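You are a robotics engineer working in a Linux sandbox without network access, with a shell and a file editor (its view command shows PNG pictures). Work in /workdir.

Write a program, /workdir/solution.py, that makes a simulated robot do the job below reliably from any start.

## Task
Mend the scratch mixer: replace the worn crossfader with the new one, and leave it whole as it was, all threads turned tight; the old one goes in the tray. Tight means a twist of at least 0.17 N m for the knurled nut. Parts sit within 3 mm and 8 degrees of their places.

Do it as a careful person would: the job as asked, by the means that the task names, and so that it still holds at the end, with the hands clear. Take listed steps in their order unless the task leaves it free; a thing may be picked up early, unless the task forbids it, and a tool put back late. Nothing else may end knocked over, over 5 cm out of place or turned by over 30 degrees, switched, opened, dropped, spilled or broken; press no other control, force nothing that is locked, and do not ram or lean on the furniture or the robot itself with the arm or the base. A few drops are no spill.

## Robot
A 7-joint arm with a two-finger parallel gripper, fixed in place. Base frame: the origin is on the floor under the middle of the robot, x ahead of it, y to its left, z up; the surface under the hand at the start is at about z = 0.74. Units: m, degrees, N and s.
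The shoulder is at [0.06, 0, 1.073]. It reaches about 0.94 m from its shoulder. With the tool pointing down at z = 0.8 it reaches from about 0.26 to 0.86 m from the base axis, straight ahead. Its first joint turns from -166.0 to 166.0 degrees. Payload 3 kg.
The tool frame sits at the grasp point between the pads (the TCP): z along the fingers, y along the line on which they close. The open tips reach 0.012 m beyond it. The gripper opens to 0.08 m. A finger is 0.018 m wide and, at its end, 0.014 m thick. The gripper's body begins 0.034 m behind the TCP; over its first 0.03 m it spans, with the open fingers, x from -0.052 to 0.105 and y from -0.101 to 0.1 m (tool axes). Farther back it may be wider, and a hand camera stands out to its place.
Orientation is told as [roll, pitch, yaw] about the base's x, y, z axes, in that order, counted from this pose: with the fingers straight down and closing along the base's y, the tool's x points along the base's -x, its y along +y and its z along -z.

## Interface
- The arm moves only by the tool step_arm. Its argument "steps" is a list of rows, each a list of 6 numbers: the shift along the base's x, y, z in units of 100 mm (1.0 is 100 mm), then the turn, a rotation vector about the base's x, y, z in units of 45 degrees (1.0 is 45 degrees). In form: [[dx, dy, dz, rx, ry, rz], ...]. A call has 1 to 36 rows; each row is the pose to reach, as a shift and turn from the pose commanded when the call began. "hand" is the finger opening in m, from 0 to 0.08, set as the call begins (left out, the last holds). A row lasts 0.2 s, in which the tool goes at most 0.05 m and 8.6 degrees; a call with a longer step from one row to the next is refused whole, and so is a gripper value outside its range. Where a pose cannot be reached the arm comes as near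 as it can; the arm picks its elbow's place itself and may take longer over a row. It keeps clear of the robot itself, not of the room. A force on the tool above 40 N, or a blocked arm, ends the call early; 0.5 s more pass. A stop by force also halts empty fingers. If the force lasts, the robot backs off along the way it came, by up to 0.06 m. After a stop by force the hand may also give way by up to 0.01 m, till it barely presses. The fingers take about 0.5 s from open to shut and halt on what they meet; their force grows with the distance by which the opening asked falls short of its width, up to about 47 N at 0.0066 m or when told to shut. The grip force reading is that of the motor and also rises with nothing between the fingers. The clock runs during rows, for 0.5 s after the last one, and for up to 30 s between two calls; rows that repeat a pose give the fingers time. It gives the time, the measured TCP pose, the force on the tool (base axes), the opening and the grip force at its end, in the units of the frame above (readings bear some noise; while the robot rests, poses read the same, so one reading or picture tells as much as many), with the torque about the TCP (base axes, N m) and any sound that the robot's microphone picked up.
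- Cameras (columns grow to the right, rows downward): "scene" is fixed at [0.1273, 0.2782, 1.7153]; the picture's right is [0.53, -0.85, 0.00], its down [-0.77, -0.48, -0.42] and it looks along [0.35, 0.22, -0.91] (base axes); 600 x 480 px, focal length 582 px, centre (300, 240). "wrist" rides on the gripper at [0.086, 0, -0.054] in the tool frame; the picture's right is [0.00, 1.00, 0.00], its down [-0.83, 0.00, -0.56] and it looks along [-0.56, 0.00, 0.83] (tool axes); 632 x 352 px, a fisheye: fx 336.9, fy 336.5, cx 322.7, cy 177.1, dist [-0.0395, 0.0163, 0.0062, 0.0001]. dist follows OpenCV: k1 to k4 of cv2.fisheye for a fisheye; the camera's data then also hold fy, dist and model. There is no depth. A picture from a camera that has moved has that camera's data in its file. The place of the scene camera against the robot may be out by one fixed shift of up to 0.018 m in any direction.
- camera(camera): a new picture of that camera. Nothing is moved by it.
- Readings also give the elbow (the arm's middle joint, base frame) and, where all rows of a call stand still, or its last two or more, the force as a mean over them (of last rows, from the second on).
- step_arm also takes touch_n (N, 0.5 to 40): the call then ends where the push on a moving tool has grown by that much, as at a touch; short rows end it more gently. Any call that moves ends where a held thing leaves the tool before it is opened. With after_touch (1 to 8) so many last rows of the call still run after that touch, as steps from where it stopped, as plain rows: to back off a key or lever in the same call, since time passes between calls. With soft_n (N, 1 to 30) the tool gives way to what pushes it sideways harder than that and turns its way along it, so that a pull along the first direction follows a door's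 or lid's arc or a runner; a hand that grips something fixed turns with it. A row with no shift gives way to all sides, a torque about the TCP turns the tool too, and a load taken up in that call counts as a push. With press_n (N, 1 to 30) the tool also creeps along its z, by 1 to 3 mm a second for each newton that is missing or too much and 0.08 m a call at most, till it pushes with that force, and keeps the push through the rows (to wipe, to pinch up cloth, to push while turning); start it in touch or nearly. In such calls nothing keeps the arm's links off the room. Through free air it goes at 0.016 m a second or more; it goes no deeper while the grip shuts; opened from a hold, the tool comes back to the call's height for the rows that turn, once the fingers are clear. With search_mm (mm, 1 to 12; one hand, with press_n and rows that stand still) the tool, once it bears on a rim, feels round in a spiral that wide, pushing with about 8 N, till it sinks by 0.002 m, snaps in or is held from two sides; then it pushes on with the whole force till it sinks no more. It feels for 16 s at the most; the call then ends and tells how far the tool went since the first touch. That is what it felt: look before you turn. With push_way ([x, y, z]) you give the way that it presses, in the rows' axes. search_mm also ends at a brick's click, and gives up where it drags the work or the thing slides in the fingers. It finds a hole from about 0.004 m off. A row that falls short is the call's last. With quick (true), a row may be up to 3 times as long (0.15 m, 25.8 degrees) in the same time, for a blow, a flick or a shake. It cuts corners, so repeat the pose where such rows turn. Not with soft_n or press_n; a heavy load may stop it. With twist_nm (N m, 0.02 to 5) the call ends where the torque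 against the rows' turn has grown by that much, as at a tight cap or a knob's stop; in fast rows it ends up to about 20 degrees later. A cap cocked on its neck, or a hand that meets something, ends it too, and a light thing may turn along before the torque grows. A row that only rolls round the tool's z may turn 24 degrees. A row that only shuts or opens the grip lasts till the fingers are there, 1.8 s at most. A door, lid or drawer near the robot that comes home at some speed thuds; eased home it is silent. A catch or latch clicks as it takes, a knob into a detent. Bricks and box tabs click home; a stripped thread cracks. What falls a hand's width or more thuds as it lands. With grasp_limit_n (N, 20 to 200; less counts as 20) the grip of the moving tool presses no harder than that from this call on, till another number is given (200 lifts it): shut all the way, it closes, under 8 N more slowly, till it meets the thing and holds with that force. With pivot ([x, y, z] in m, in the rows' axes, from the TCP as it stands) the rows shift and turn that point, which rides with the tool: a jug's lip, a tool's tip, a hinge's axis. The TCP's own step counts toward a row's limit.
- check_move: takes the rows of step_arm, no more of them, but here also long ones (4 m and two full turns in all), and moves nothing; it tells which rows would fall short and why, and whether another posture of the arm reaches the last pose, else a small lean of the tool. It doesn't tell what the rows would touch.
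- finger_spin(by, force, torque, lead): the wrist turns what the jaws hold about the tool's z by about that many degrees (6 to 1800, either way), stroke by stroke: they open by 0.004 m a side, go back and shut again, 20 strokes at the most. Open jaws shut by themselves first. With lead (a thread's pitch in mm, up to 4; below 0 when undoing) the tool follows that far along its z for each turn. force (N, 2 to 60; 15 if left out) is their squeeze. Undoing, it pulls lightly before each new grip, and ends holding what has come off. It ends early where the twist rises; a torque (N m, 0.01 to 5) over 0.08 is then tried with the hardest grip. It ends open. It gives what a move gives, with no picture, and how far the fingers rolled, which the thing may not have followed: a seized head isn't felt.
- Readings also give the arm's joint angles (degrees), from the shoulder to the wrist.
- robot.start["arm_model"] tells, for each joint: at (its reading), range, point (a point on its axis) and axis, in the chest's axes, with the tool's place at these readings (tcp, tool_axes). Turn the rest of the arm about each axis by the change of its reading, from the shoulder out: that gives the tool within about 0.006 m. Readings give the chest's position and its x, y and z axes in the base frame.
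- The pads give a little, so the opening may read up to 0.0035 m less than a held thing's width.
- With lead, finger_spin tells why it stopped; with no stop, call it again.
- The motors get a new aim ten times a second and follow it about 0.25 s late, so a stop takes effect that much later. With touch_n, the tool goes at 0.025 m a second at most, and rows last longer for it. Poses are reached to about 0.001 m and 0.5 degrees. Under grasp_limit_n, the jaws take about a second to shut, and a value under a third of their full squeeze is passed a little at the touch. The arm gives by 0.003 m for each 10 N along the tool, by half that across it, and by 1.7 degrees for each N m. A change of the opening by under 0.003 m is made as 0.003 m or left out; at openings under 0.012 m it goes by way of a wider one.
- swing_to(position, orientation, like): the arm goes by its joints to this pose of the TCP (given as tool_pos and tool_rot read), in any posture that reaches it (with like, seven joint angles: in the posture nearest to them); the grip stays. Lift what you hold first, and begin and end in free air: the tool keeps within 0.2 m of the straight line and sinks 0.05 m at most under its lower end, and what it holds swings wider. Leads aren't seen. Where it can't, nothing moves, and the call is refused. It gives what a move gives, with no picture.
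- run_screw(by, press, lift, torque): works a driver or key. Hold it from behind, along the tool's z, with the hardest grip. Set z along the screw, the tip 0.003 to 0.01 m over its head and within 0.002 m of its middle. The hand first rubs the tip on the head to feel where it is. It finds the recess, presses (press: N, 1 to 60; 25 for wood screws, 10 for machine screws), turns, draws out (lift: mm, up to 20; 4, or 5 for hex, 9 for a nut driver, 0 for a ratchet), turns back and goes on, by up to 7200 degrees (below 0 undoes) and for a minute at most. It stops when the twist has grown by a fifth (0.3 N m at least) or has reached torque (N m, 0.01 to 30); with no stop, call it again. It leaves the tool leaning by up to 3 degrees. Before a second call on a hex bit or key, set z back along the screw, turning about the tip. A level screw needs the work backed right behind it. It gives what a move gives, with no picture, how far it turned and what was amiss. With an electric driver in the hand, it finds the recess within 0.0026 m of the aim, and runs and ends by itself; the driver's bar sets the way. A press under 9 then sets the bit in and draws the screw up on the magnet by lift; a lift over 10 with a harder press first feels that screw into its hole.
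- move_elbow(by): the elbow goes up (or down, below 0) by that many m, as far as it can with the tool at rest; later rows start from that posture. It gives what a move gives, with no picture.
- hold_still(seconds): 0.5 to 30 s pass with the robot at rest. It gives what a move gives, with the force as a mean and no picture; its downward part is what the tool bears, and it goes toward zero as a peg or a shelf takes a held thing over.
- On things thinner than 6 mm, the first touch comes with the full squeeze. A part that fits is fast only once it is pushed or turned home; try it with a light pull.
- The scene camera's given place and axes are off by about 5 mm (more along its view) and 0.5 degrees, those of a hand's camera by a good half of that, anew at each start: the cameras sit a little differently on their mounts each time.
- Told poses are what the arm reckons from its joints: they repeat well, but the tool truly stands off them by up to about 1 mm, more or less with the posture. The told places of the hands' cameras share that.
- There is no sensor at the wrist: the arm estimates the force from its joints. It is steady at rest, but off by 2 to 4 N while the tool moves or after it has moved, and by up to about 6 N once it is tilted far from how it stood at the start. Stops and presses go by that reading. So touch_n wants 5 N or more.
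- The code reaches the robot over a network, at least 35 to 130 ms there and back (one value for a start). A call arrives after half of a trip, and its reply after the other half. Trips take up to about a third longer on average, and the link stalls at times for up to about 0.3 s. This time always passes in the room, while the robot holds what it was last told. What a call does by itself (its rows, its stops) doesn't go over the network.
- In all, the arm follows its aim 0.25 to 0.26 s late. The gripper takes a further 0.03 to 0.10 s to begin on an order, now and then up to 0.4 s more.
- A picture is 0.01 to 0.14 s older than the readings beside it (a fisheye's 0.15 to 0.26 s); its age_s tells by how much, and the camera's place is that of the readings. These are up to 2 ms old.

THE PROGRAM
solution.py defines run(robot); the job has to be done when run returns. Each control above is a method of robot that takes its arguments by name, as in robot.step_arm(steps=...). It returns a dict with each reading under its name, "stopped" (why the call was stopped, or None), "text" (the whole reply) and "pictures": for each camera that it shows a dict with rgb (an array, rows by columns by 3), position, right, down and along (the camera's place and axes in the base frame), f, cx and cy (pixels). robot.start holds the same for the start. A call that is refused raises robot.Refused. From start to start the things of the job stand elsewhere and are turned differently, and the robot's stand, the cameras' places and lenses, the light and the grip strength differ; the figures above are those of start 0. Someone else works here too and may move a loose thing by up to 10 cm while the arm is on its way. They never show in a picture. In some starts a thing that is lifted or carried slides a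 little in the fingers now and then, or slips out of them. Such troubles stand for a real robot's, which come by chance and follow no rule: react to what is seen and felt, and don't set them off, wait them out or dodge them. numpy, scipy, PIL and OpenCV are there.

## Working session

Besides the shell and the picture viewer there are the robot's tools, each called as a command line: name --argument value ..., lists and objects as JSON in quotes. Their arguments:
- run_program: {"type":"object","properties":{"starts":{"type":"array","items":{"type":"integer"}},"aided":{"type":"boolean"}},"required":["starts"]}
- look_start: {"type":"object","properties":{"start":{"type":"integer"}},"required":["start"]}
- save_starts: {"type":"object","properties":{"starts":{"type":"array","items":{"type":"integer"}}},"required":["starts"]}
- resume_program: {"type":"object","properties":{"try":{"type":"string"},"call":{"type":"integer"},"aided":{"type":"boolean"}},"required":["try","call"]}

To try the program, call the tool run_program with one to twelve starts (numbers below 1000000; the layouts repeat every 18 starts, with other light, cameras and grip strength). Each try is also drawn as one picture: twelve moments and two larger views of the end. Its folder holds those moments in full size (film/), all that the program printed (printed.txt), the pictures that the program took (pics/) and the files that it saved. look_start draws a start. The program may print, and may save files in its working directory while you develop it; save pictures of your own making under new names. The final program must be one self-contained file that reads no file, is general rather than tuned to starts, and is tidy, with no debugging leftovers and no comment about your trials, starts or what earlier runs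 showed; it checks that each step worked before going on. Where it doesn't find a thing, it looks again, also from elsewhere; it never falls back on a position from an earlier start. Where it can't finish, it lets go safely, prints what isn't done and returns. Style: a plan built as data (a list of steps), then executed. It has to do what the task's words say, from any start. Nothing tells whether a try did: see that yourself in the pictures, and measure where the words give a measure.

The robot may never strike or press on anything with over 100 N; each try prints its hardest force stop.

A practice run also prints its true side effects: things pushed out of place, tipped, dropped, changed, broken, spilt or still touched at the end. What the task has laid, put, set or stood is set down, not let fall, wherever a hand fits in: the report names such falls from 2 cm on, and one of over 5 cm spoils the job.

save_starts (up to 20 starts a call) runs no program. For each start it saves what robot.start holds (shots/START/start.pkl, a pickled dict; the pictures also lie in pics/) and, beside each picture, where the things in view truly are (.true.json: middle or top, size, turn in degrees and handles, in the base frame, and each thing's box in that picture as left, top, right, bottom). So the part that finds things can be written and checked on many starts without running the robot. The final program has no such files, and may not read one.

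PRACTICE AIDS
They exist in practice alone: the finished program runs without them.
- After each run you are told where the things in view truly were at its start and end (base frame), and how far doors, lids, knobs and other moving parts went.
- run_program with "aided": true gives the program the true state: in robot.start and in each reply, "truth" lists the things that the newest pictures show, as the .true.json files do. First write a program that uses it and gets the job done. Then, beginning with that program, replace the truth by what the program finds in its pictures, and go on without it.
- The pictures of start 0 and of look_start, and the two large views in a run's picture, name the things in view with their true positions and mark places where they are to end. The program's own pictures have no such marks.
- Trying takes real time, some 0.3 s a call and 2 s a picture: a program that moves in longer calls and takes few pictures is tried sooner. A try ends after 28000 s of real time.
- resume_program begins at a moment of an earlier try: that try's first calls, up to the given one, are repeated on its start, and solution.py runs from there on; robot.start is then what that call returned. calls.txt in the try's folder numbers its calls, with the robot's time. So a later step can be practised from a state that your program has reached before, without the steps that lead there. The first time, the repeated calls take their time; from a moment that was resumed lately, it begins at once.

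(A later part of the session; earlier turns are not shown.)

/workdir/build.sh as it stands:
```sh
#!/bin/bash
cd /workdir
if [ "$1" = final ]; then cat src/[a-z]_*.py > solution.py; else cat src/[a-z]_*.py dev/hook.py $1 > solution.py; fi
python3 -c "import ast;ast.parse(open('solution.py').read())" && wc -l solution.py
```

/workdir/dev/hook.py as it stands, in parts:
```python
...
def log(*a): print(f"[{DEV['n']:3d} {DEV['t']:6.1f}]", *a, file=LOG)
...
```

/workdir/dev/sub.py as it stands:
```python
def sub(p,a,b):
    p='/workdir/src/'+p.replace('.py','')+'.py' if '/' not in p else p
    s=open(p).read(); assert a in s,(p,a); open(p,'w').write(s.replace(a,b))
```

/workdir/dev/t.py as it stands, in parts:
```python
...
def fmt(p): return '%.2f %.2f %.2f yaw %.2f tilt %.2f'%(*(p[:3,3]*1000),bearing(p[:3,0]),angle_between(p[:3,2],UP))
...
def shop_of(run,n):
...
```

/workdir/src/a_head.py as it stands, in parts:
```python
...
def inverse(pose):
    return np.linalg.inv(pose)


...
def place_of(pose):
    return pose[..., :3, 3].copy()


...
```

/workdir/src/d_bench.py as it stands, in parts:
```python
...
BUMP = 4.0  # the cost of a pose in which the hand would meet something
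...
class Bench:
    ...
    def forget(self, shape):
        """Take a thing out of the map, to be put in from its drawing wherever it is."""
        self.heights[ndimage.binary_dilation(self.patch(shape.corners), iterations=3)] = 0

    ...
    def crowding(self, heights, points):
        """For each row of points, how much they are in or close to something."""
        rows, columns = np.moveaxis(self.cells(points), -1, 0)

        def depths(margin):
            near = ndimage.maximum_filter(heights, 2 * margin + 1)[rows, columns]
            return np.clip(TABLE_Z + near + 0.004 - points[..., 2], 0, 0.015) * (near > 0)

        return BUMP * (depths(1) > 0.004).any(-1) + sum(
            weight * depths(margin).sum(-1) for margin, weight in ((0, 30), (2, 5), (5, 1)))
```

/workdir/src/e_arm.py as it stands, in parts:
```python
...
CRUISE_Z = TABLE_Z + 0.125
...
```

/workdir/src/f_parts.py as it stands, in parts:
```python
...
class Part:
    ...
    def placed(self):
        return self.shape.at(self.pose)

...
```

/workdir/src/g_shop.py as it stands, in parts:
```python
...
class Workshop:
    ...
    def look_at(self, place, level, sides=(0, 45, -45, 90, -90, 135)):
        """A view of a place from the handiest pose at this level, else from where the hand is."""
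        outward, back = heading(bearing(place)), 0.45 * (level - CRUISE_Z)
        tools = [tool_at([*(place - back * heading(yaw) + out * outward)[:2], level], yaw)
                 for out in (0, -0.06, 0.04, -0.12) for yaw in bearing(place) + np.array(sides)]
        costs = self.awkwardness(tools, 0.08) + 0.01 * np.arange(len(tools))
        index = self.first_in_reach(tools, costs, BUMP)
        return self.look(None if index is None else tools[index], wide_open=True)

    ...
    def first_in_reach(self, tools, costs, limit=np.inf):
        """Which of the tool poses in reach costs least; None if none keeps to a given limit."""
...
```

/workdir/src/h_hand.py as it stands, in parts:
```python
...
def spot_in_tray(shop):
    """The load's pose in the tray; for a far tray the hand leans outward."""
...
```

View /tmp/a.png

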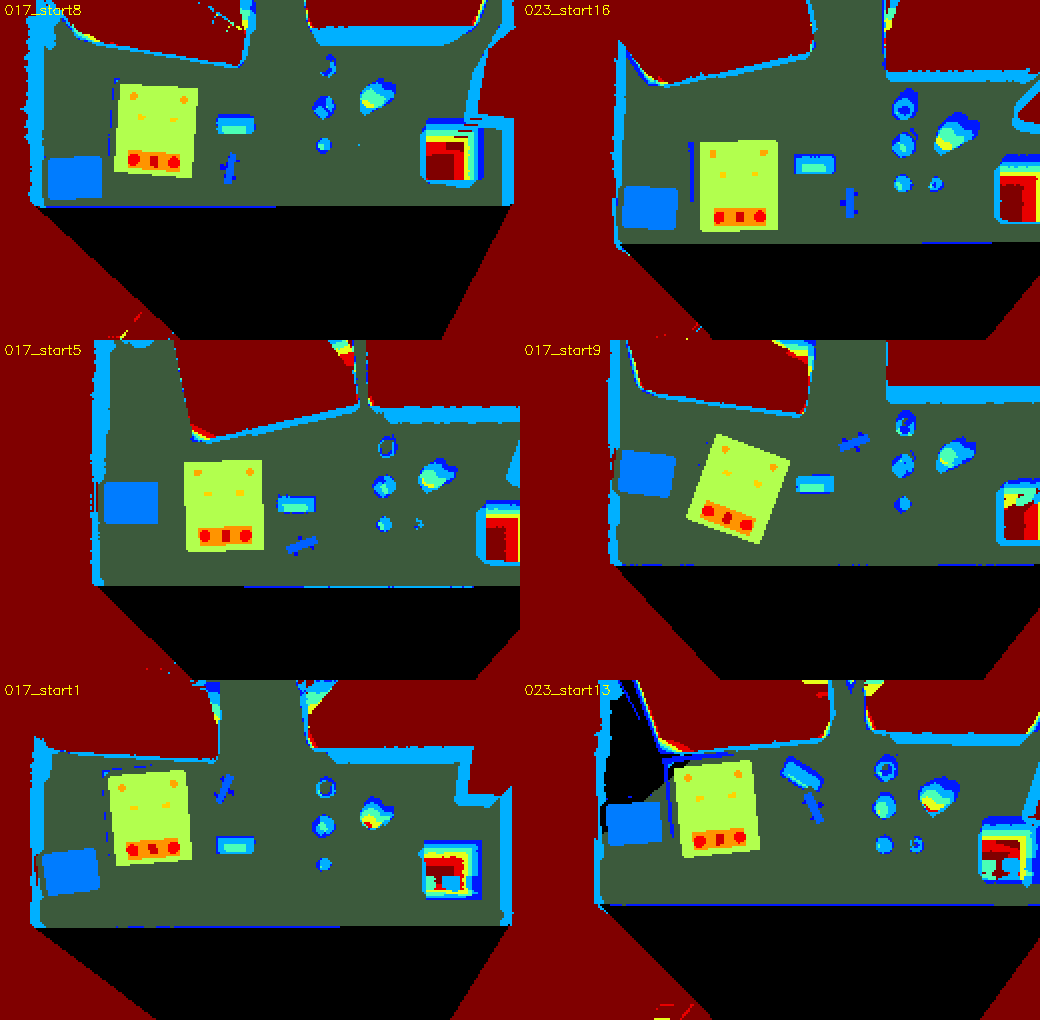

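```bash
cd /workdir; cat > /tmp/ed.py <<'E'
exec(open('/workdir/dev/sub.py').read())
sub('d_bench','''        return BUMP * (depths(1) > 0.004).any(-1) + sum(
            weight * depths(margin).sum(-1) for margin, weight in ((0, 30), (2, 5), (5, 1)))
''','''        inland = ndimage.binary_erosion(self.table, iterations=4)[rows, columns]
        return BUMP * (inland & (depths(1) > 0.004)).any(-1) + sum(
            weight * depths(margin).sum(-1) for margin, weight in ((0, 30), (2, 5), (5, 1)))
''')
sub('g_shop','first_in_reach(tools, costs, BUMP)','first_in_reach(tools, costs, 3 * BUMP)')
E
python3 /tmp/ed.py; cat > /tmp/x.py <<'E'
exec(open('/workdir/dev/t.py').read())
import re
for f in sorted(glob.glob('/workdir/runs/017*/log.txt')+glob.glob('/workdir/runs/023*/log.txt')):
    run=f.split('/')[-2]; n=None; out=[]; marks={}
    for l in open(f):
        m=re.search(r'view (\d+) wrist',l)
        if m: n=int(m.group(1))
        if 'pull off the cap' in l: marks['s']=n+1
        if 'in hand worn' in l and 'w' not in marks: marks['w']=n
    shop,v=shop_of(run,marks['s'])
    shop.look=lambda t,**k:t
    def fir(tools,costs,limit=0): out.append('%.2f(%d)'%(min(costs),np.argmin(costs))); return np.argmin(costs)
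    shop.first_in_reach=fir
    for name in 'tray',: shop.look_at(place_of(shop.parts[name].pose),CRUISE_Z)
    for name in 'tray','new fader': shop.bench.forget(shop.parts[name].placed())
    for name in 'tray',: shop.look_at(place_of(shop.parts[name].pose),CRUISE_Z)
    if 'w' in marks:
        s2,v=shop_of(run,marks['w']); s2.bench=shop.bench; s2.first_in_reach=fir
        p=spot_in_tray(s2); out.append(fmt(inverse(s2.parts['tray'].pose)@p))
    print(run,out)
E
python3 /tmp/x.py
```

```text
017_start0 ['4.40(18)', '0.10(7)', '0.32(104)', '-20.09 -0.07 13.80 yaw -140.51 tilt 0.00']
017_start1 ['5.43(18)', '0.17(7)', '0.67(148)', '-17.56 -2.39 18.50 yaw 142.56 tilt 12.00']
017_start10 ['0.01(1)', '0.01(1)', '0.02(678)', '-0.20 -0.15 13.80 yaw -142.12 tilt 0.00']
017_start11 ['0.34(18)', '0.07(7)', '0.75(753)', '3.41 -2.77 13.94 yaw -125.37 tilt 18.00']
017_start12 ['5.94(18)', '0.09(7)']
017_start2 ['4.65(18)', '0.07(7)', '0.66(147)', '-17.57 -1.79 18.53 yaw 140.82 tilt 12.00']
017_start3 ['5.07(18)', '0.07(7)', '0.46(435)', '-7.90 -1.87 18.52 yaw 132.38 tilt 12.00']
017_start5 ['5.45(18)', '0.19(7)', '0.74(459)', '-7.06 -3.30 20.67 yaw 135.27 tilt 18.00']
017_start6 ['0.07(7)', '0.07(7)', '0.27(411)', '-8.85 -1.31 16.23 yaw 127.09 tilt 6.00']
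017_start7 ['4.61(18)', '0.07(7)', '0.66(435)', '-8.11 -2.61 18.53 yaw 127.53 tilt 12.00']
017_start8 ['5.46(18)', '0.40(9)', '0.99(754)', '3.63 -2.49 15.07 yaw -120.98 tilt 18.00']
017_start9 ['4.43(18)', '0.19(19)', '0.81(147)', '-17.72 -2.19 18.52 yaw 142.10 tilt 12.00']
023_start12 ['5.91(18)', '0.09(7)']
023_start13 ['5.91(18)', '0.17(7)', '0.75(435)', '-8.66 -1.81 18.53 yaw 131.48 tilt 12.00']
023_start14 ['5.48(18)', '0.19(19)', '0.95(147)', '-17.83 -1.61 18.53 yaw 138.93 tilt 12.00']Traceback (most recent call last):
  File "/tmp/x.py", line 19, in <module>
    p=spot_in_tray(s2); out.append(fmt(inverse(s2.parts['tray'].pose)@p))
  File "/workdir/src/h_hand.py", line 104, in spot_in_tray
    tips = underside(part.grip.opening)
                     ^^^^^^^^^
AttributeError: 'NoneType' object has no attribute 'grip'
```

```bash
cd /workdir; ./build.sh
```

```text
1618 solution.py
```

run_program --starts '[12,13,14,16,17,18,19,20,21,22,23,24]' --aided true

```text
start 12: the program ran to its end; ended at 684 s after 365 calls; force stops 0; side effects: none; picture: runs/024_start12/film.png
truly, at the start (base frame, m): scratch mixer middle [0.474, 0.456, 0.781], turned -76.0 degrees; fader cover middle [0.4, 0.438, 0.804], turned -76.0 degrees; fader cap middle [0.4, 0.438, 0.824], turned -76.0 degrees; new crossfader middle [0.393, 0.242, 0.751], turned -145.0 degrees; knurled nut middle [0.388, 0.488, 0.82], turned -76.0 degrees; knurled nut middle [0.412, 0.388, 0.82], turned -76.0 degrees; worn crossfader middle [0.4, 0.438, 0.805], turned -76.0 degrees; scrap tray top [0.502, 0.661, 0.744], turned -88.0 degrees; grille cap middle [0.53, 0.04, 0.75], turned -90.0 degrees; ear pad middle [0.625, 0.035, 0.749], turned -90.0 degrees; speaker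 driver middle [0.435, 0.04, 0.748], turned -90.0 degrees; ear cup middle [0.555, -0.091, 0.753], turned -90.0 degrees; felt ring middle [0.435, -0.04, 0.749], turned -90.0 degrees; spare part holder middle [0.485, 0.26, 0.747], turned -90.0 degrees; leaflet middle [0.824, -0.13, 0.873], turned -90.0 degrees; handle stem middle [0.476, -0.278, 0.757], turned -25.0 degrees
truly, at the end (base frame, m): scratch mixer middle [0.47, 0.451, 0.781], turned -76.0 degrees; fader cover middle [0.397, 0.434, 0.804], turned -76.0 degrees; fader cap middle [0.397, 0.434, 0.824], turned -76.0 degrees; new crossfader middle [0.397, 0.433, 0.805], turned -76.0 degrees; knurled nut middle [0.385, 0.483, 0.82], turned -131.0 degrees; knurled nut middle [0.409, 0.384, 0.82], turned -98.0 degrees; worn crossfader middle [0.505, 0.664, 0.764], turned -135.0 degrees; scrap tray top [0.503, 0.662, 0.744], turned -88.0 degrees; scratch mixer channel two fader middle [0.509, 0.42, 0.801], slid to 0.036 (shut 0.0, open 0.045); spare part holder middle [0.485, 0.26, 0.747], turned -90.0 degrees; scratch mixer channel one fader middle [0.49, 0.497, 0.801], slid to 0.036 (shut 0.0, open 0.045); scratch mixer channel two gain knob middle [0.565, 0.409, 0.803], turned to -0.0 degrees (shut -140.0, open 140.0)
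truly, parts that move: scratch mixer channel two fader slides from 0 (shut) to 45 (open) mm: 36 at the start, 36 to 36 on the way, 36 at the end; scratch mixer channel one fader slides from 0 (shut) to 45 (open) mm: 36 at the start, 36 to 36 on the way, 36 at the end; scratch mixer channel two gain knob turns from -140 (shut) to 140 (open) degrees: 0 at the start, 0 to 0 on the way, -0 at the end; scratch mixer channel one gain knob turns from -140 (shut) to 140 (open) degrees: 0 at the start, 0 to 0 on the way, -0 at the end
Done: the new fader is in, the mixer is whole and the worn fader is in the tray.
t=684 calls=365 cpu=38

start 13: the program ran to its end; ended at 682 s after 366 calls; force stops 0; side effects: none; picture: runs/024_start13/film.png
truly, at the start (base frame, m): scratch mixer middle [0.676, 0.358, 0.781], turned -84.0 degrees; fader cover middle [0.6, 0.35, 0.804], turned -84.0 degrees; fader cap middle [0.6, 0.35, 0.824], turned -84.0 degrees; new crossfader middle [0.68, 0.113, 0.751], turned 26.0 degrees; knurled nut middle [0.595, 0.401, 0.82], turned -84.0 degrees; knurled nut middle [0.605, 0.3, 0.82], turned -84.0 degrees; worn crossfader middle [0.6, 0.35, 0.805], turned -84.0 degrees; scrap tray top [0.64, 0.564, 0.744], turned -86.0 degrees; scratch mixer channel one fader middle [0.701, 0.401, 0.801], slid to 0.036 (shut 0.0, open 0.045); scratch mixer channel two fader middle [0.709, 0.321, 0.801], slid to 0.036 (shut 0.0, open 0.045)
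truly, at the end (base frame, m): scratch mixer middle [0.672, 0.357, 0.781], turned -85.0 degrees; fader cover middle [0.596, 0.351, 0.804], turned -85.0 degrees; fader cap middle [0.596, 0.35, 0.824], turned -85.0 degrees; new crossfader middle [0.596, 0.35, 0.805], turned -85.0 degrees; knurled nut middle [0.592, 0.401, 0.82], turned -114.0 degrees; knurled nut middle [0.601, 0.299, 0.82], turned -88.0 degrees; worn crossfader middle [0.637, 0.56, 0.759], turned -137.0 degrees; scrap tray top [0.641, 0.564, 0.744], turned -86.0 degrees
truly, parts that move: scratch mixer channel one fader slides from 0 (shut) to 45 (open) mm: 36 at the start, 36 to 36 on the way, 36 at the end; scratch mixer channel two fader slides from 0 (shut) to 45 (open) mm: 36 at the start, 36 to 36 on the way, 36 at the end; scratch mixer channel two gain knob turns from -140 (shut) to 140 (open) degrees: 0 at the start, 0 to 0 on the way, -0 at the end; scratch mixer channel one gain knob turns from -140 (shut) to 140 (open) degrees: 0 at the start, 0 to 0 on the way, -0 at the end
Done: the new fader is in, the mixer is whole and the worn fader is in the tray.
t=682 calls=366 cpu=37

start 14: the program ran to its end; ended at 236 s after 133 calls; force stops 0; side effects: none; picture: runs/024_start14/film.png
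truly, at the start (base frame, m): scratch mixer middle [0.631, 0.406, 0.781], turned -82.0 degrees; fader cover middle [0.556, 0.396, 0.804], turned -82.0 degrees; fader cap middle [0.556, 0.396, 0.824], turned -82.0 degrees; new crossfader middle [0.635, 0.124, 0.751], turned 91.0 degrees; knurled nut middle [0.549, 0.446, 0.82], turned -82.0 degrees; knurled nut middle [0.563, 0.345, 0.82], turned -82.0 degrees; worn crossfader middle [0.556, 0.396, 0.805], turned -82.0 degrees; scrap tray top [0.548, 0.631, 0.744], turned -94.0 degrees
truly, at the end (base frame, m): scratch mixer middle [0.631, 0.406, 0.781], turned -82.0 degrees; fader cover middle [0.556, 0.396, 0.804], turned -82.0 degrees; fader cap middle [0.556, 0.396, 0.824], turned -82.0 degrees; new crossfader middle [0.635, 0.124, 0.751], turned 91.0 degrees; knurled nut middle [0.549, 0.446, 0.82], turned -82.0 degrees; knurled nut middle [0.563, 0.345, 0.82], turned -82.0 degrees; worn crossfader middle [0.556, 0.396, 0.805], turned -82.0 degrees; scrap tray top [0.548, 0.631, 0.744], turned -94.0 degrees; scratch mixer channel one fader middle [0.655, 0.45, 0.801], slid to 0.036 (shut 0.0, open 0.045); scratch mixer channel two fader middle [0.666, 0.371, 0.801], slid to 0.036 (shut 0.0, open 0.045); scratch mixer channel one gain knob middle [0.703, 0.481, 0.803], turned to 0.0 degrees (shut -140.0, open 140.0); scratch mixer channel two gain knob middle [0.721, 0.354, 0.803], turned to 0.0 degrees (shut -140.0, open 140.0); tray middle [0.548, 0.631, 0.752], turned -94.0 degrees; spare part holder middle [0.585, 0.21, 0.747], turned -90.0 degrees; leaflet middle [0.949, 0.358, 0.873], turned -96.0 degrees
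truly, parts that move: scratch mixer channel two fader slides from 0 (shut) to 45 (open) mm: 36 at the start, 36 to 36 on the way, 36 at the end; scratch mixer channel one fader slides from 0 (shut) to 45 (open) mm: 36 at the start, 36 to 36 on the way, 36 at the end; scratch mixer channel two gain knob turns from -140 (shut) to 140 (open) degrees: 0 at the start, 0 to 0 on the way, 0 at the end; scratch mixer channel one gain knob turns from -140 (shut) to 140 (open) degrees: 0 at the start, 0 to 0 on the way, 0 at the end
find the mixer, the tray and the new fader: the new fader is not to be found
find the mixer, the tray and the new fader: the arm did not get where it was sent
find the mixer, the tray and the new fader: the arm did not get where it was sent
find the mixer, the tray and the new fader: the arm did not get where it was sent
find the mixer, the tray and the new fader: the arm did not get where it was sent
find the mixer, the tray and the new fader: the arm did not get where it was sent
find the mixer, the tray and the new fader: the arm did not get where it was sent
find the mixer, the tray and the new fader: the arm did not get where it was sent
Not done: find the mixer, the tray and the new fader; pull off the cap; undo the right nut; stand the new fader up; undo the left nut; lift off the cover; put the worn fader in the tray; plug in the new fader; put the cover back; do the left nut up tight; do the right nut up tight; push the cap on; take the hand away
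t=236 calls=133 cpu=115

start 16: the program ran to its end; ended at 669 s after 366 calls; force stops 0; side effects: none; picture: runs/024_start16/film.png
truly, at the start (base frame, m): scratch mixer middle [0.531, 0.298, 0.781], turned -89.0 degrees; fader cover middle [0.455, 0.298, 0.804], turned -89.0 degrees; fader cap middle [0.455, 0.298, 0.824], turned -89.0 degrees; new crossfader middle [0.49, 0.023, 0.751], turned 180.0 degrees; knurled nut middle [0.455, 0.348, 0.82], turned -89.0 degrees; knurled nut middle [0.456, 0.247, 0.82], turned -89.0 degrees; worn crossfader middle [0.455, 0.298, 0.805], turned -89.0 degrees; scrap tray top [0.48, 0.522, 0.744], turned -90.0 degrees; spare part holder middle [0.585, 0.11, 0.747], turned -90.0 degrees; scratch mixer channel two gain knob middle [0.614, 0.235, 0.803], turned to 0.0 degrees (shut -140.0, open 140.0); scratch mixer channel two fader middle [0.561, 0.259, 0.801], slid to 0.036 (shut 0.0, open 0.045); speaker driver middle [0.535, -0.11, 0.748], turned -90.0 degrees; grille cap middle [0.63, -0.11, 0.75], turned -90.0 degrees; scratch mixer channel one fader middle [0.56, 0.339, 0.801], slid to 0.036 (shut 0.0, open 0.045); felt ring middle [0.535, -0.19, 0.749], turned -90.0 degrees; ear pad middle [0.725, -0.115, 0.749], turned -90.0 degrees
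truly, at the end (base frame, m): scratch mixer middle [0.53, 0.297, 0.781], turned -89.0 degrees; fader cover middle [0.455, 0.296, 0.804], turned -89.0 degrees; fader cap middle [0.455, 0.296, 0.824], turned -90.0 degrees; new crossfader middle [0.454, 0.296, 0.805], turned -89.0 degrees; knurled nut middle [0.454, 0.347, 0.82], turned -138.0 degrees; knurled nut middle [0.455, 0.245, 0.82], turned -104.0 degrees; worn crossfader middle [0.478, 0.518, 0.759], turned -135.0 degrees; scrap tray top [0.48, 0.522, 0.744], turned -90.0 degrees; scratch mixer channel two fader middle [0.561, 0.258, 0.801], slid to 0.036 (shut 0.0, open 0.045); scratch mixer channel one fader middle [0.559, 0.338, 0.801], slid to 0.036 (shut 0.0, open 0.045); scratch mixer channel two gain knob middle [0.614, 0.234, 0.803], turned to 0.0 degrees (shut -140.0, open 140.0); scratch mixer channel one gain knob middle [0.611, 0.362, 0.803], turned to 0.0 degrees (shut -140.0, open 140.0); spare part holder middle [0.585, 0.11, 0.747], turned -90.0 degrees
truly, parts that move: scratch mixer channel two gain knob turns from -140 (shut) to 140 (open) degrees: 0 at the start, 0 to 0 on the way, 0 at the end; scratch mixer channel two fader slides from 0 (shut) to 45 (open) mm: 36 at the start, 36 to 36 on the way, 36 at the end; scratch mixer channel one fader slides from 0 (shut) to 45 (open) mm: 36 at the start, 36 to 36 on the way, 36 at the end; scratch mixer channel one gain knob turns from -140 (shut) to 140 (open) degrees: 0 at the start, 0 to 0 on the way, 0 at the end
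Done: the new fader is in, the mixer is whole and the worn fader is in the tray.
t=669 calls=366 cpu=37

start 17: the program ran to its end; ended at 713 s after 372 calls; force stops 0; side effects: none; picture: runs/024_start17/film.png
truly, at the start (base frame, m): scratch mixer middle [0.491, 0.415, 0.781], turned -101.0 degrees; fader cover middle [0.416, 0.429, 0.804], turned -101.0 degrees; fader cap middle [0.416, 0.429, 0.824], turned -101.0 degrees; new crossfader middle [0.602, 0.229, 0.751], turned 63.0 degrees; knurled nut middle [0.426, 0.479, 0.82], turned -101.0 degrees; knurled nut middle [0.407, 0.379, 0.82], turned -101.0 degrees; worn crossfader middle [0.416, 0.429, 0.805], turned -101.0 degrees; scrap tray top [0.483, 0.625, 0.744], turned -102.0 degrees
truly, at the end (base frame, m): scratch mixer middle [0.49, 0.413, 0.781], turned -100.0 degrees; fader cover middle [0.416, 0.427, 0.804], turned -100.0 degrees; fader cap middle [0.415, 0.427, 0.824], turned -100.0 degrees; new crossfader middle [0.415, 0.427, 0.805], turned -100.0 degrees; knurled nut middle [0.424, 0.477, 0.82], turned -179.0 degrees; knurled nut middle [0.406, 0.376, 0.82], turned -160.0 degrees; worn crossfader middle [0.492, 0.6, 0.755], turned 29.0 degrees; scrap tray top [0.483, 0.626, 0.744], turned -102.0 degrees; scratch mixer channel two fader middle [0.512, 0.369, 0.801], slid to 0.036 (shut 0.0, open 0.045); scratch mixer channel two gain knob middle [0.559, 0.336, 0.803], turned to 0.0 degrees (shut -140.0, open 140.0); scratch mixer channel one fader middle [0.526, 0.447, 0.801], slid to 0.036 (shut 0.0, open 0.045); spare part holder middle [0.535, 0.21, 0.747], turned -90.0 degrees
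truly, parts that move: scratch mixer channel two fader slides from 0 (shut) to 45 (open) mm: 36 at the start, 36 to 36 on the way, 36 at the end; scratch mixer channel one fader slides from 0 (shut) to 45 (open) mm: 36 at the start, 36 to 36 on the way, 36 at the end; scratch mixer channel two gain knob turns from -140 (shut) to 140 (open) degrees: 0 at the start, 0 to 0 on the way, 0 at the end; scratch mixer channel one gain knob turns from -140 (shut) to 140 (open) degrees: 0 at the start, 0 to 0 on the way, 0 at the end
Done: the new fader is in, the mixer is whole and the worn fader is in the tray.
t=713 calls=372 cpu=47

start 18: the program ran to its end; ended at 229 s after 142 calls; force stops 0; side effects: none; picture: runs/024_start18/film.png
truly, at the start (base frame, m): scratch mixer middle [0.443, 0.406, 0.781], turned -101.0 degrees; fader cover middle [0.369, 0.42, 0.804], turned -101.0 degrees; fader cap middle [0.369, 0.42, 0.824], turned -101.0 degrees; new crossfader middle [0.658, 0.228, 0.751], turned 13.0 degrees; knurled nut middle [0.378, 0.47, 0.82], turned -101.0 degrees; knurled nut middle [0.359, 0.37, 0.82], turned -101.0 degrees; worn crossfader middle [0.369, 0.42, 0.805], turned -101.0 degrees; scrap tray top [0.471, 0.618, 0.744], turned -100.0 degrees; scratch mixer channel two gain knob middle [0.512, 0.328, 0.803], turned to 0.0 degrees (shut -140.0, open 140.0); scratch mixer channel two fader middle [0.465, 0.361, 0.801], slid to 0.036 (shut 0.0, open 0.045); scratch mixer channel one fader middle [0.48, 0.44, 0.801], slid to 0.036 (shut 0.0, open 0.045); spare part holder middle [0.485, 0.21, 0.747], turned -90.0 degrees; scratch mixer channel one gain knob middle [0.536, 0.454, 0.803], turned to 0.0 degrees (shut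 -140.0, open 140.0); speaker driver middle [0.435, -0.01, 0.748], turned -90.0 degrees; grille cap middle [0.53, -0.01, 0.75], turned -90.0 degrees
truly, at the end (base frame, m): scratch mixer middle [0.443, 0.407, 0.781], turned -101.0 degrees; fader cover middle [0.369, 0.421, 0.804], turned -101.0 degrees; new crossfader middle [0.375, 0.149, 0.765], turned -160.0 degrees; knurled nut middle [0.378, 0.471, 0.82], turned -101.0 degrees; knurled nut middle [0.374, 0.151, 0.748], turned -122.0 degrees; worn crossfader middle [0.369, 0.421, 0.805], turned -101.0 degrees; scrap tray top [0.471, 0.618, 0.744], turned -100.0 degrees; scratch mixer channel one fader middle [0.48, 0.44, 0.801], slid to 0.036 (shut 0.0, open 0.045); scratch mixer channel two fader middle [0.465, 0.362, 0.801], slid to 0.036 (shut 0.0, open 0.045); scratch mixer channel one gain knob middle [0.536, 0.454, 0.803], turned to 0.0 degrees (shut -140.0, open 140.0); scratch mixer channel two gain knob middle [0.512, 0.328, 0.803], turned to 0.0 degrees (shut -140.0, open 140.0); tray middle [0.471, 0.618, 0.752], turned -100.0 degrees; spare part holder middle [0.485, 0.21, 0.747], turned -90.0 degrees
truly, parts that move: scratch mixer channel two gain knob turns from -140 (shut) to 140 (open) degrees: 0 at the start, 0 to 0 on the way, 0 at the end; scratch mixer channel two fader slides from 0 (shut) to 45 (open) mm: 36 at the start, 36 to 36 on the way, 36 at the end; scratch mixer channel one fader slides from 0 (shut) to 45 (open) mm: 36 at the start, 36 to 36 on the way, 36 at the end; scratch mixer channel one gain knob turns from -140 (shut) to 140 (open) degrees: 0 at the start, 0 to 0 on the way, 0 at the end
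undo the left nut: the arm did not get where it was sent
undo the left nut: the arm did not get where it was sent
undo the left nut: the arm did not get where it was sent
undo the left nut: the arm did not get where it was sent
undo the left nut: the arm did not get where it was sent
undo the left nut: the arm did not get where it was sent
undo the left nut: the arm did not get where it was sent
undo the left nut: the arm did not get where it was sent
Not done: undo the left nut; lift off the cover; put the worn fader in the tray; plug in the new fader; put the cover back; do the left nut up tight; do the right nut up tight; push the cap on; take the hand away
t=229 calls=142 cpu=30

start 19: the program ran to its end; ended at 674 s after 367 calls; force stops 0; side effects: none; picture: runs/024_start19/film.png
truly, at the start (base frame, m): scratch mixer middle [0.652, 0.472, 0.781], turned -85.0 degrees; fader cover middle [0.576, 0.466, 0.804], turned -85.0 degrees; fader cap middle [0.576, 0.466, 0.824], turned -85.0 degrees; new crossfader middle [0.725, 0.285, 0.751], turned -24.0 degrees; knurled nut middle [0.572, 0.517, 0.82], turned -85.0 degrees; knurled nut middle [0.581, 0.415, 0.82], turned -85.0 degrees; worn crossfader middle [0.576, 0.466, 0.805], turned -85.0 degrees; scrap tray top [0.52, 0.67, 0.744], turned -83.0 degrees; spare part holder middle [0.585, 0.26, 0.747], turned -90.0 degrees; scratch mixer channel two fader middle [0.685, 0.435, 0.801], slid to 0.036 (shut 0.0, open 0.045)
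truly, at the end (base frame, m): scratch mixer middle [0.65, 0.474, 0.781], turned -87.0 degrees; fader cover middle [0.575, 0.47, 0.804], turned -87.0 degrees; fader cap middle [0.574, 0.47, 0.823], turned -87.0 degrees; new crossfader middle [0.574, 0.47, 0.805], turned -87.0 degrees; knurled nut middle [0.571, 0.52, 0.82], turned -151.0 degrees; knurled nut middle [0.578, 0.419, 0.82], turned -112.0 degrees; worn crossfader middle [0.517, 0.657, 0.759], turned -120.0 degrees; scrap tray top [0.52, 0.67, 0.744], turned -83.0 degrees; spare part holder middle [0.585, 0.26, 0.747], turned -90.0 degrees
truly, parts that move: scratch mixer channel two fader slides from 0 (shut) to 45 (open) mm: 36 at the start, 36 to 36 on the way, 36 at the end; scratch mixer channel one fader slides from 0 (shut) to 45 (open) mm: 36 at the start, 36 to 36 on the way, 36 at the end; scratch mixer channel two gain knob turns from -140 (shut) to 140 (open) degrees: 0 at the start, 0 to 0 on the way, -0 at the end; scratch mixer channel one gain knob turns from -140 (shut) to 140 (open) degrees: 0 at the start, 0 to 0 on the way, -0 at the end
Done: the new fader is in, the mixer is whole and the worn fader is in the tray.
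t=674 calls=367 cpu=38

start 20: the program ran to its end; ended at 649 s after 365 calls; force stops 0; side effects: none; picture: runs/024_start20/film.png
truly, at the start (base frame, m): scratch mixer middle [0.687, 0.442, 0.781], turned -96.0 degrees; fader cover middle [0.612, 0.451, 0.804], turned -96.0 degrees; fader cap middle [0.612, 0.451, 0.824], turned -96.0 degrees; new crossfader middle [0.465, 0.373, 0.751], turned 172.0 degrees; knurled nut middle [0.617, 0.501, 0.82], turned -96.0 degrees; knurled nut middle [0.606, 0.4, 0.82], turned -96.0 degrees; worn crossfader middle [0.612, 0.451, 0.805], turned -96.0 degrees; scrap tray top [0.578, 0.636, 0.744], turned -96.0 degrees
truly, at the end (base frame, m): scratch mixer middle [0.685, 0.444, 0.781], turned -97.0 degrees; fader cover middle [0.61, 0.453, 0.804], turned -97.0 degrees; fader cap middle [0.61, 0.454, 0.824], turned -98.0 degrees; new crossfader middle [0.61, 0.453, 0.805], turned -97.0 degrees; knurled nut middle [0.616, 0.504, 0.82], turned -166.0 degrees; knurled nut middle [0.603, 0.403, 0.82], turned -160.0 degrees; worn crossfader middle [0.578, 0.628, 0.764], turned -136.0 degrees; scrap tray top [0.578, 0.636, 0.744], turned -96.0 degrees; spare part holder middle [0.585, 0.26, 0.747], turned -90.0 degrees; speaker driver middle [0.535, 0.04, 0.748], turned -90.0 degrees
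truly, parts that move: scratch mixer channel one fader slides from 0 (shut) to 45 (open) mm: 36 at the start, 36 to 36 on the way, 36 at the end; scratch mixer channel two fader slides from 0 (shut) to 45 (open) mm: 36 at the start, 36 to 36 on the way, 36 at the end; scratch mixer channel one gain knob turns from -140 (shut) to 140 (open) degrees: 0 at the start, 0 to 0 on the way, -0 at the end; scratch mixer channel two gain knob turns from -140 (shut) to 140 (open) degrees: 0 at the start, 0 to 0 on the way, -0 at the end
Done: the new fader is in, the mixer is whole and the worn fader is in the tray.
t=649 calls=365 cpu=36

start 21: the program ran to its end; ended at 656 s after 365 calls; force stops 0; side effects: none; picture: runs/024_start21/film.png
truly, at the start (base frame, m): scratch mixer middle [0.68, 0.472, 0.781], turned -88.0 degrees; fader cover middle [0.604, 0.47, 0.804], turned -88.0 degrees; fader cap middle [0.604, 0.47, 0.824], turned -88.0 degrees; new crossfader middle [0.472, 0.348, 0.751], turned -81.0 degrees; knurled nut middle [0.602, 0.52, 0.82], turned -88.0 degrees; knurled nut middle [0.605, 0.419, 0.82], turned -88.0 degrees; worn crossfader middle [0.604, 0.47, 0.805], turned -88.0 degrees; scrap tray top [0.542, 0.658, 0.744], turned -88.0 degrees; spare part holder middle [0.585, 0.26, 0.747], turned -90.0 degrees; tray middle [0.542, 0.658, 0.752], turned -88.0 degrees; scratch mixer channel two fader middle [0.71, 0.433, 0.801], slid to 0.036 (shut 0.0, open 0.045); scratch mixer channel one fader middle [0.708, 0.513, 0.801], slid to 0.036 (shut 0.0, open 0.045)
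truly, at the end (base frame, m): scratch mixer middle [0.677, 0.471, 0.781], turned -89.0 degrees; fader cover middle [0.601, 0.47, 0.804], turned -89.0 degrees; fader cap middle [0.601, 0.469, 0.824], turned -89.0 degrees; new crossfader middle [0.601, 0.469, 0.805], turned -89.0 degrees; knurled nut middle [0.6, 0.52, 0.82], turned -174.0 degrees; knurled nut middle [0.602, 0.418, 0.82], turned -131.0 degrees; worn crossfader middle [0.56, 0.637, 0.755], turned -135.0 degrees; scrap tray top [0.542, 0.658, 0.744], turned -88.0 degrees; spare part holder middle [0.585, 0.26, 0.747], turned -90.0 degrees
truly, parts that move: scratch mixer channel two fader slides from 0 (shut) to 45 (open) mm: 36 at the start, 36 to 36 on the way, 36 at the end; scratch mixer channel one fader slides from 0 (shut) to 45 (open) mm: 36 at the start, 36 to 36 on the way, 36 at the end; scratch mixer channel two gain knob turns from -140 (shut) to 140 (open) degrees: 0 at the start, 0 to 0 on the way, -0 at the end; scratch mixer channel one gain knob turns from -140 (shut) to 140 (open) degrees: 0 at the start, 0 to 0 on the way, -0 at the end
Done: the new fader is in, the mixer is whole and the worn fader is in the tray.
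t=656 calls=365 cpu=36

start 22: the program ran to its end; ended at 720 s after 421 calls; force stops 0; side effects: none; picture: runs/024_start22/film.png
truly, at the start (base frame, m): scratch mixer middle [0.534, 0.285, 0.781], turned -87.0 degrees; fader cover middle [0.458, 0.281, 0.804], turned -87.0 degrees; fader cap middle [0.458, 0.281, 0.824], turned -87.0 degrees; new crossfader middle [0.489, 0.091, 0.751], turned 64.0 degrees; knurled nut middle [0.455, 0.332, 0.82], turned -87.0 degrees; knurled nut middle [0.461, 0.23, 0.82], turned -87.0 degrees; worn crossfader middle [0.458, 0.281, 0.805], turned -87.0 degrees; scrap tray top [0.641, 0.503, 0.744], turned -62.0 degrees; scratch mixer channel one fader middle [0.561, 0.327, 0.801], slid to 0.036 (shut 0.0, open 0.045); scratch mixer channel two fader middle [0.565, 0.247, 0.801], slid to 0.036 (shut 0.0, open 0.045); scratch mixer channel one gain knob middle [0.612, 0.354, 0.803], turned to 0.0 degrees (shut -140.0, open 140.0); scratch mixer channel two gain knob middle [0.619, 0.226, 0.803], turned to 0.0 degrees (shut -140.0, open 140.0); spare part holder middle [0.585, 0.11, 0.747], turned -90.0 degrees
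truly, at the end (base frame, m): scratch mixer middle [0.53, 0.285, 0.781], turned -88.0 degrees; fader cover middle [0.454, 0.282, 0.804], turned -88.0 degrees; fader cap middle [0.454, 0.283, 0.823], turned -87.0 degrees; new crossfader middle [0.454, 0.282, 0.805], turned -88.0 degrees; knurled nut middle [0.452, 0.333, 0.82], turned -125.0 degrees; knurled nut middle [0.456, 0.231, 0.82], turned -125.0 degrees; worn crossfader middle [0.626, 0.5, 0.755], turned -105.0 degrees; scrap tray top [0.641, 0.503, 0.744], turned -62.0 degrees; scratch mixer channel two fader middle [0.561, 0.247, 0.801], slid to 0.036 (shut 0.0, open 0.045); scratch mixer channel one fader middle [0.558, 0.327, 0.801], slid to 0.036 (shut 0.0, open 0.045); scratch mixer channel two gain knob middle [0.615, 0.225, 0.803], turned to 0.0 degrees (shut -140.0, open 140.0); scratch mixer channel one gain knob middle [0.609, 0.353, 0.803], turned to 0.0 degrees (shut -140.0, open 140.0); spare part holder middle [0.585, 0.11, 0.747], turned -90.0 degrees
truly, parts that move: scratch mixer channel one fader slides from 0 (shut) to 45 (open) mm: 36 at the start, 36 to 36 on the way, 36 at the end; scratch mixer channel two fader slides from 0 (shut) to 45 (open) mm: 36 at the start, 36 to 36 on the way, 36 at the end; scratch mixer channel one gain knob turns from -140 (shut) to 140 (open) degrees: 0 at the start, 0 to 0 on the way, 0 at the end; scratch mixer channel two gain knob turns from -140 (shut) to 140 (open) degrees: 0 at the start, 0 to 0 on the way, 0 at the end
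undo the left nut: the left nut slipped out of the fingers
Done: the new fader is in, the mixer is whole and the worn fader is in the tray.
t=720 calls=421 cpu=44

start 23: the program ran to its end; ended at 713 s after 398 calls; force stops 0; side effects: none; picture: runs/024_start23/film.png
truly, at the start (base frame, m): scratch mixer middle [0.583, 0.288, 0.781], turned -89.0 degrees; fader cover middle [0.507, 0.286, 0.804], turned -89.0 degrees; fader cap middle [0.507, 0.286, 0.824], turned -89.0 degrees; new crossfader middle [0.486, 0.094, 0.751], turned 109.0 degrees; knurled nut middle [0.506, 0.337, 0.82], turned -89.0 degrees; knurled nut middle [0.508, 0.235, 0.82], turned -89.0 degrees; worn crossfader middle [0.507, 0.286, 0.805], turned -89.0 degrees; scrap tray top [0.59, 0.522, 0.744], turned -90.0 degrees; speaker driver middle [0.535, -0.11, 0.748], turned -90.0 degrees; felt ring middle [0.535, -0.19, 0.749], turned -90.0 degrees; grille cap middle [0.63, -0.11, 0.75], turned -90.0 degrees; ear cup middle [0.655, -0.241, 0.753], turned -90.0 degrees; ear pad middle [0.725, -0.115, 0.749], turned -90.0 degrees; spare part holder middle [0.585, 0.11, 0.747], turned -90.0 degrees; scratch mixer channel two gain knob middle [0.666, 0.226, 0.803], turned to 0.0 degrees (shut -140.0, open 140.0); scratch mixer channel two fader middle [0.613, 0.249, 0.801], slid to 0.036 (shut 0.0, open 0.045)
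truly, at the end (base frame, m): scratch mixer middle [0.578, 0.286, 0.781], turned -88.0 degrees; fader cover middle [0.502, 0.283, 0.804], turned -88.0 degrees; fader cap middle [0.502, 0.283, 0.823], turned -88.0 degrees; new crossfader middle [0.502, 0.283, 0.805], turned -88.0 degrees; knurled nut middle [0.5, 0.334, 0.82], turned -132.0 degrees; knurled nut middle [0.503, 0.232, 0.82], turned -110.0 degrees; worn crossfader middle [0.577, 0.527, 0.755], turned -131.0 degrees; scrap tray top [0.59, 0.523, 0.744], turned -90.0 degrees; scratch mixer channel two fader middle [0.609, 0.247, 0.801], slid to 0.036 (shut 0.0, open 0.045); scratch mixer channel one fader middle [0.606, 0.327, 0.801], slid to 0.036 (shut 0.0, open 0.045); spare part holder middle [0.585, 0.11, 0.747], turned -90.0 degrees; scratch mixer channel two gain knob middle [0.662, 0.224, 0.803], turned to 0.0 degrees (shut -140.0, open 140.0)
truly, parts that move: scratch mixer channel two gain knob turns from -140 (shut) to 140 (open) degrees: 0 at the start, 0 to 0 on the way, 0 at the end; scratch mixer channel two fader slides from 0 (shut) to 45 (open) mm: 36 at the start, 36 to 36 on the way, 36 at the end; scratch mixer channel one fader slides from 0 (shut) to 45 (open) mm: 36 at the start, 36 to 36 on the way, 36 at the end; scratch mixer channel one gain knob turns from -140 (shut) to 140 (open) degrees: 0 at the start, 0 to 0 on the way, 0 at the end
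do the right nut up tight: the right nut slipped out of the fingers
push the cap on: the cap slipped out of the fingers
Done: the new fader is in, the mixer is whole and the worn fader is in the tray.
t=713 calls=398 cpu=41

start 24: the program ran to its end; ended at 821 s after 428 calls; force stops 0; side effects: none; picture: runs/024_start24/film.png
truly, at the start (base frame, m): scratch mixer middle [0.514, 0.431, 0.781], turned -87.0 degrees; fader cover middle [0.438, 0.427, 0.804], turned -87.0 degrees; fader cap middle [0.438, 0.427, 0.824], turned -87.0 degrees; new crossfader middle [0.623, 0.198, 0.751], turned 41.0 degrees; knurled nut middle [0.435, 0.478, 0.82], turned -87.0 degrees; knurled nut middle [0.44, 0.376, 0.82], turned -87.0 degrees; worn crossfader middle [0.438, 0.427, 0.805], turned -87.0 degrees; scrap tray top [0.535, 0.631, 0.744], turned -82.0 degrees; scratch mixer channel two fader middle [0.545, 0.393, 0.801], slid to 0.036 (shut 0.0, open 0.045); scratch mixer channel one fader middle [0.541, 0.473, 0.801], slid to 0.036 (shut 0.0, open 0.045); scratch mixer channel two gain knob middle [0.599, 0.371, 0.803], turned to 0.0 degrees (shut -140.0, open 140.0); scratch mixer channel one gain knob middle [0.592, 0.499, 0.803], turned to 0.0 degrees (shut -140.0, open 140.0); spare part holder middle [0.535, 0.26, 0.747], turned -90.0 degrees
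truly, at the end (base frame, m): scratch mixer middle [0.512, 0.43, 0.781], turned -87.0 degrees; fader cover middle [0.436, 0.426, 0.804], turned -87.0 degrees; fader cap middle [0.436, 0.426, 0.824], turned -87.0 degrees; new crossfader middle [0.436, 0.426, 0.805], turned -87.0 degrees; knurled nut middle [0.433, 0.477, 0.82], turned -167.0 degrees; knurled nut middle [0.439, 0.375, 0.82], turned -148.0 degrees; worn crossfader middle [0.537, 0.622, 0.764], turned -120.0 degrees; scrap tray top [0.535, 0.631, 0.744], turned -82.0 degrees; scratch mixer channel two fader middle [0.543, 0.392, 0.801], slid to 0.036 (shut 0.0, open 0.045); spare part holder middle [0.535, 0.26, 0.747], turned -90.0 degrees; scratch mixer channel one fader middle [0.539, 0.472, 0.801], slid to 0.036 (shut 0.0, open 0.045); scratch mixer channel two gain knob middle [0.597, 0.371, 0.803], turned to -0.0 degrees (shut -140.0, open 140.0)
truly, parts that move: scratch mixer channel two fader slides from 0 (shut) to 45 (open) mm: 36 at the start, 36 to 36 on the way, 36 at the end; scratch mixer channel one fader slides from 0 (shut) to 45 (open) mm: 36 at the start, 36 to 36 on the way, 36 at the end; scratch mixer channel two gain knob turns from -140 (shut) to 140 (open) degrees: 0 at the start, 0 to 0 on the way, -0 at the end; scratch mixer channel one gain knob turns from -140 (shut) to 140 (open) degrees: 0 at the start, 0 to 0 on the way, -0 at the end
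find the mixer, the tray and the new fader: the new fader is not to be found
Done: the new fader is in, the mixer is whole and the worn fader is in the tray.
t=821 calls=428 cpu=127
```

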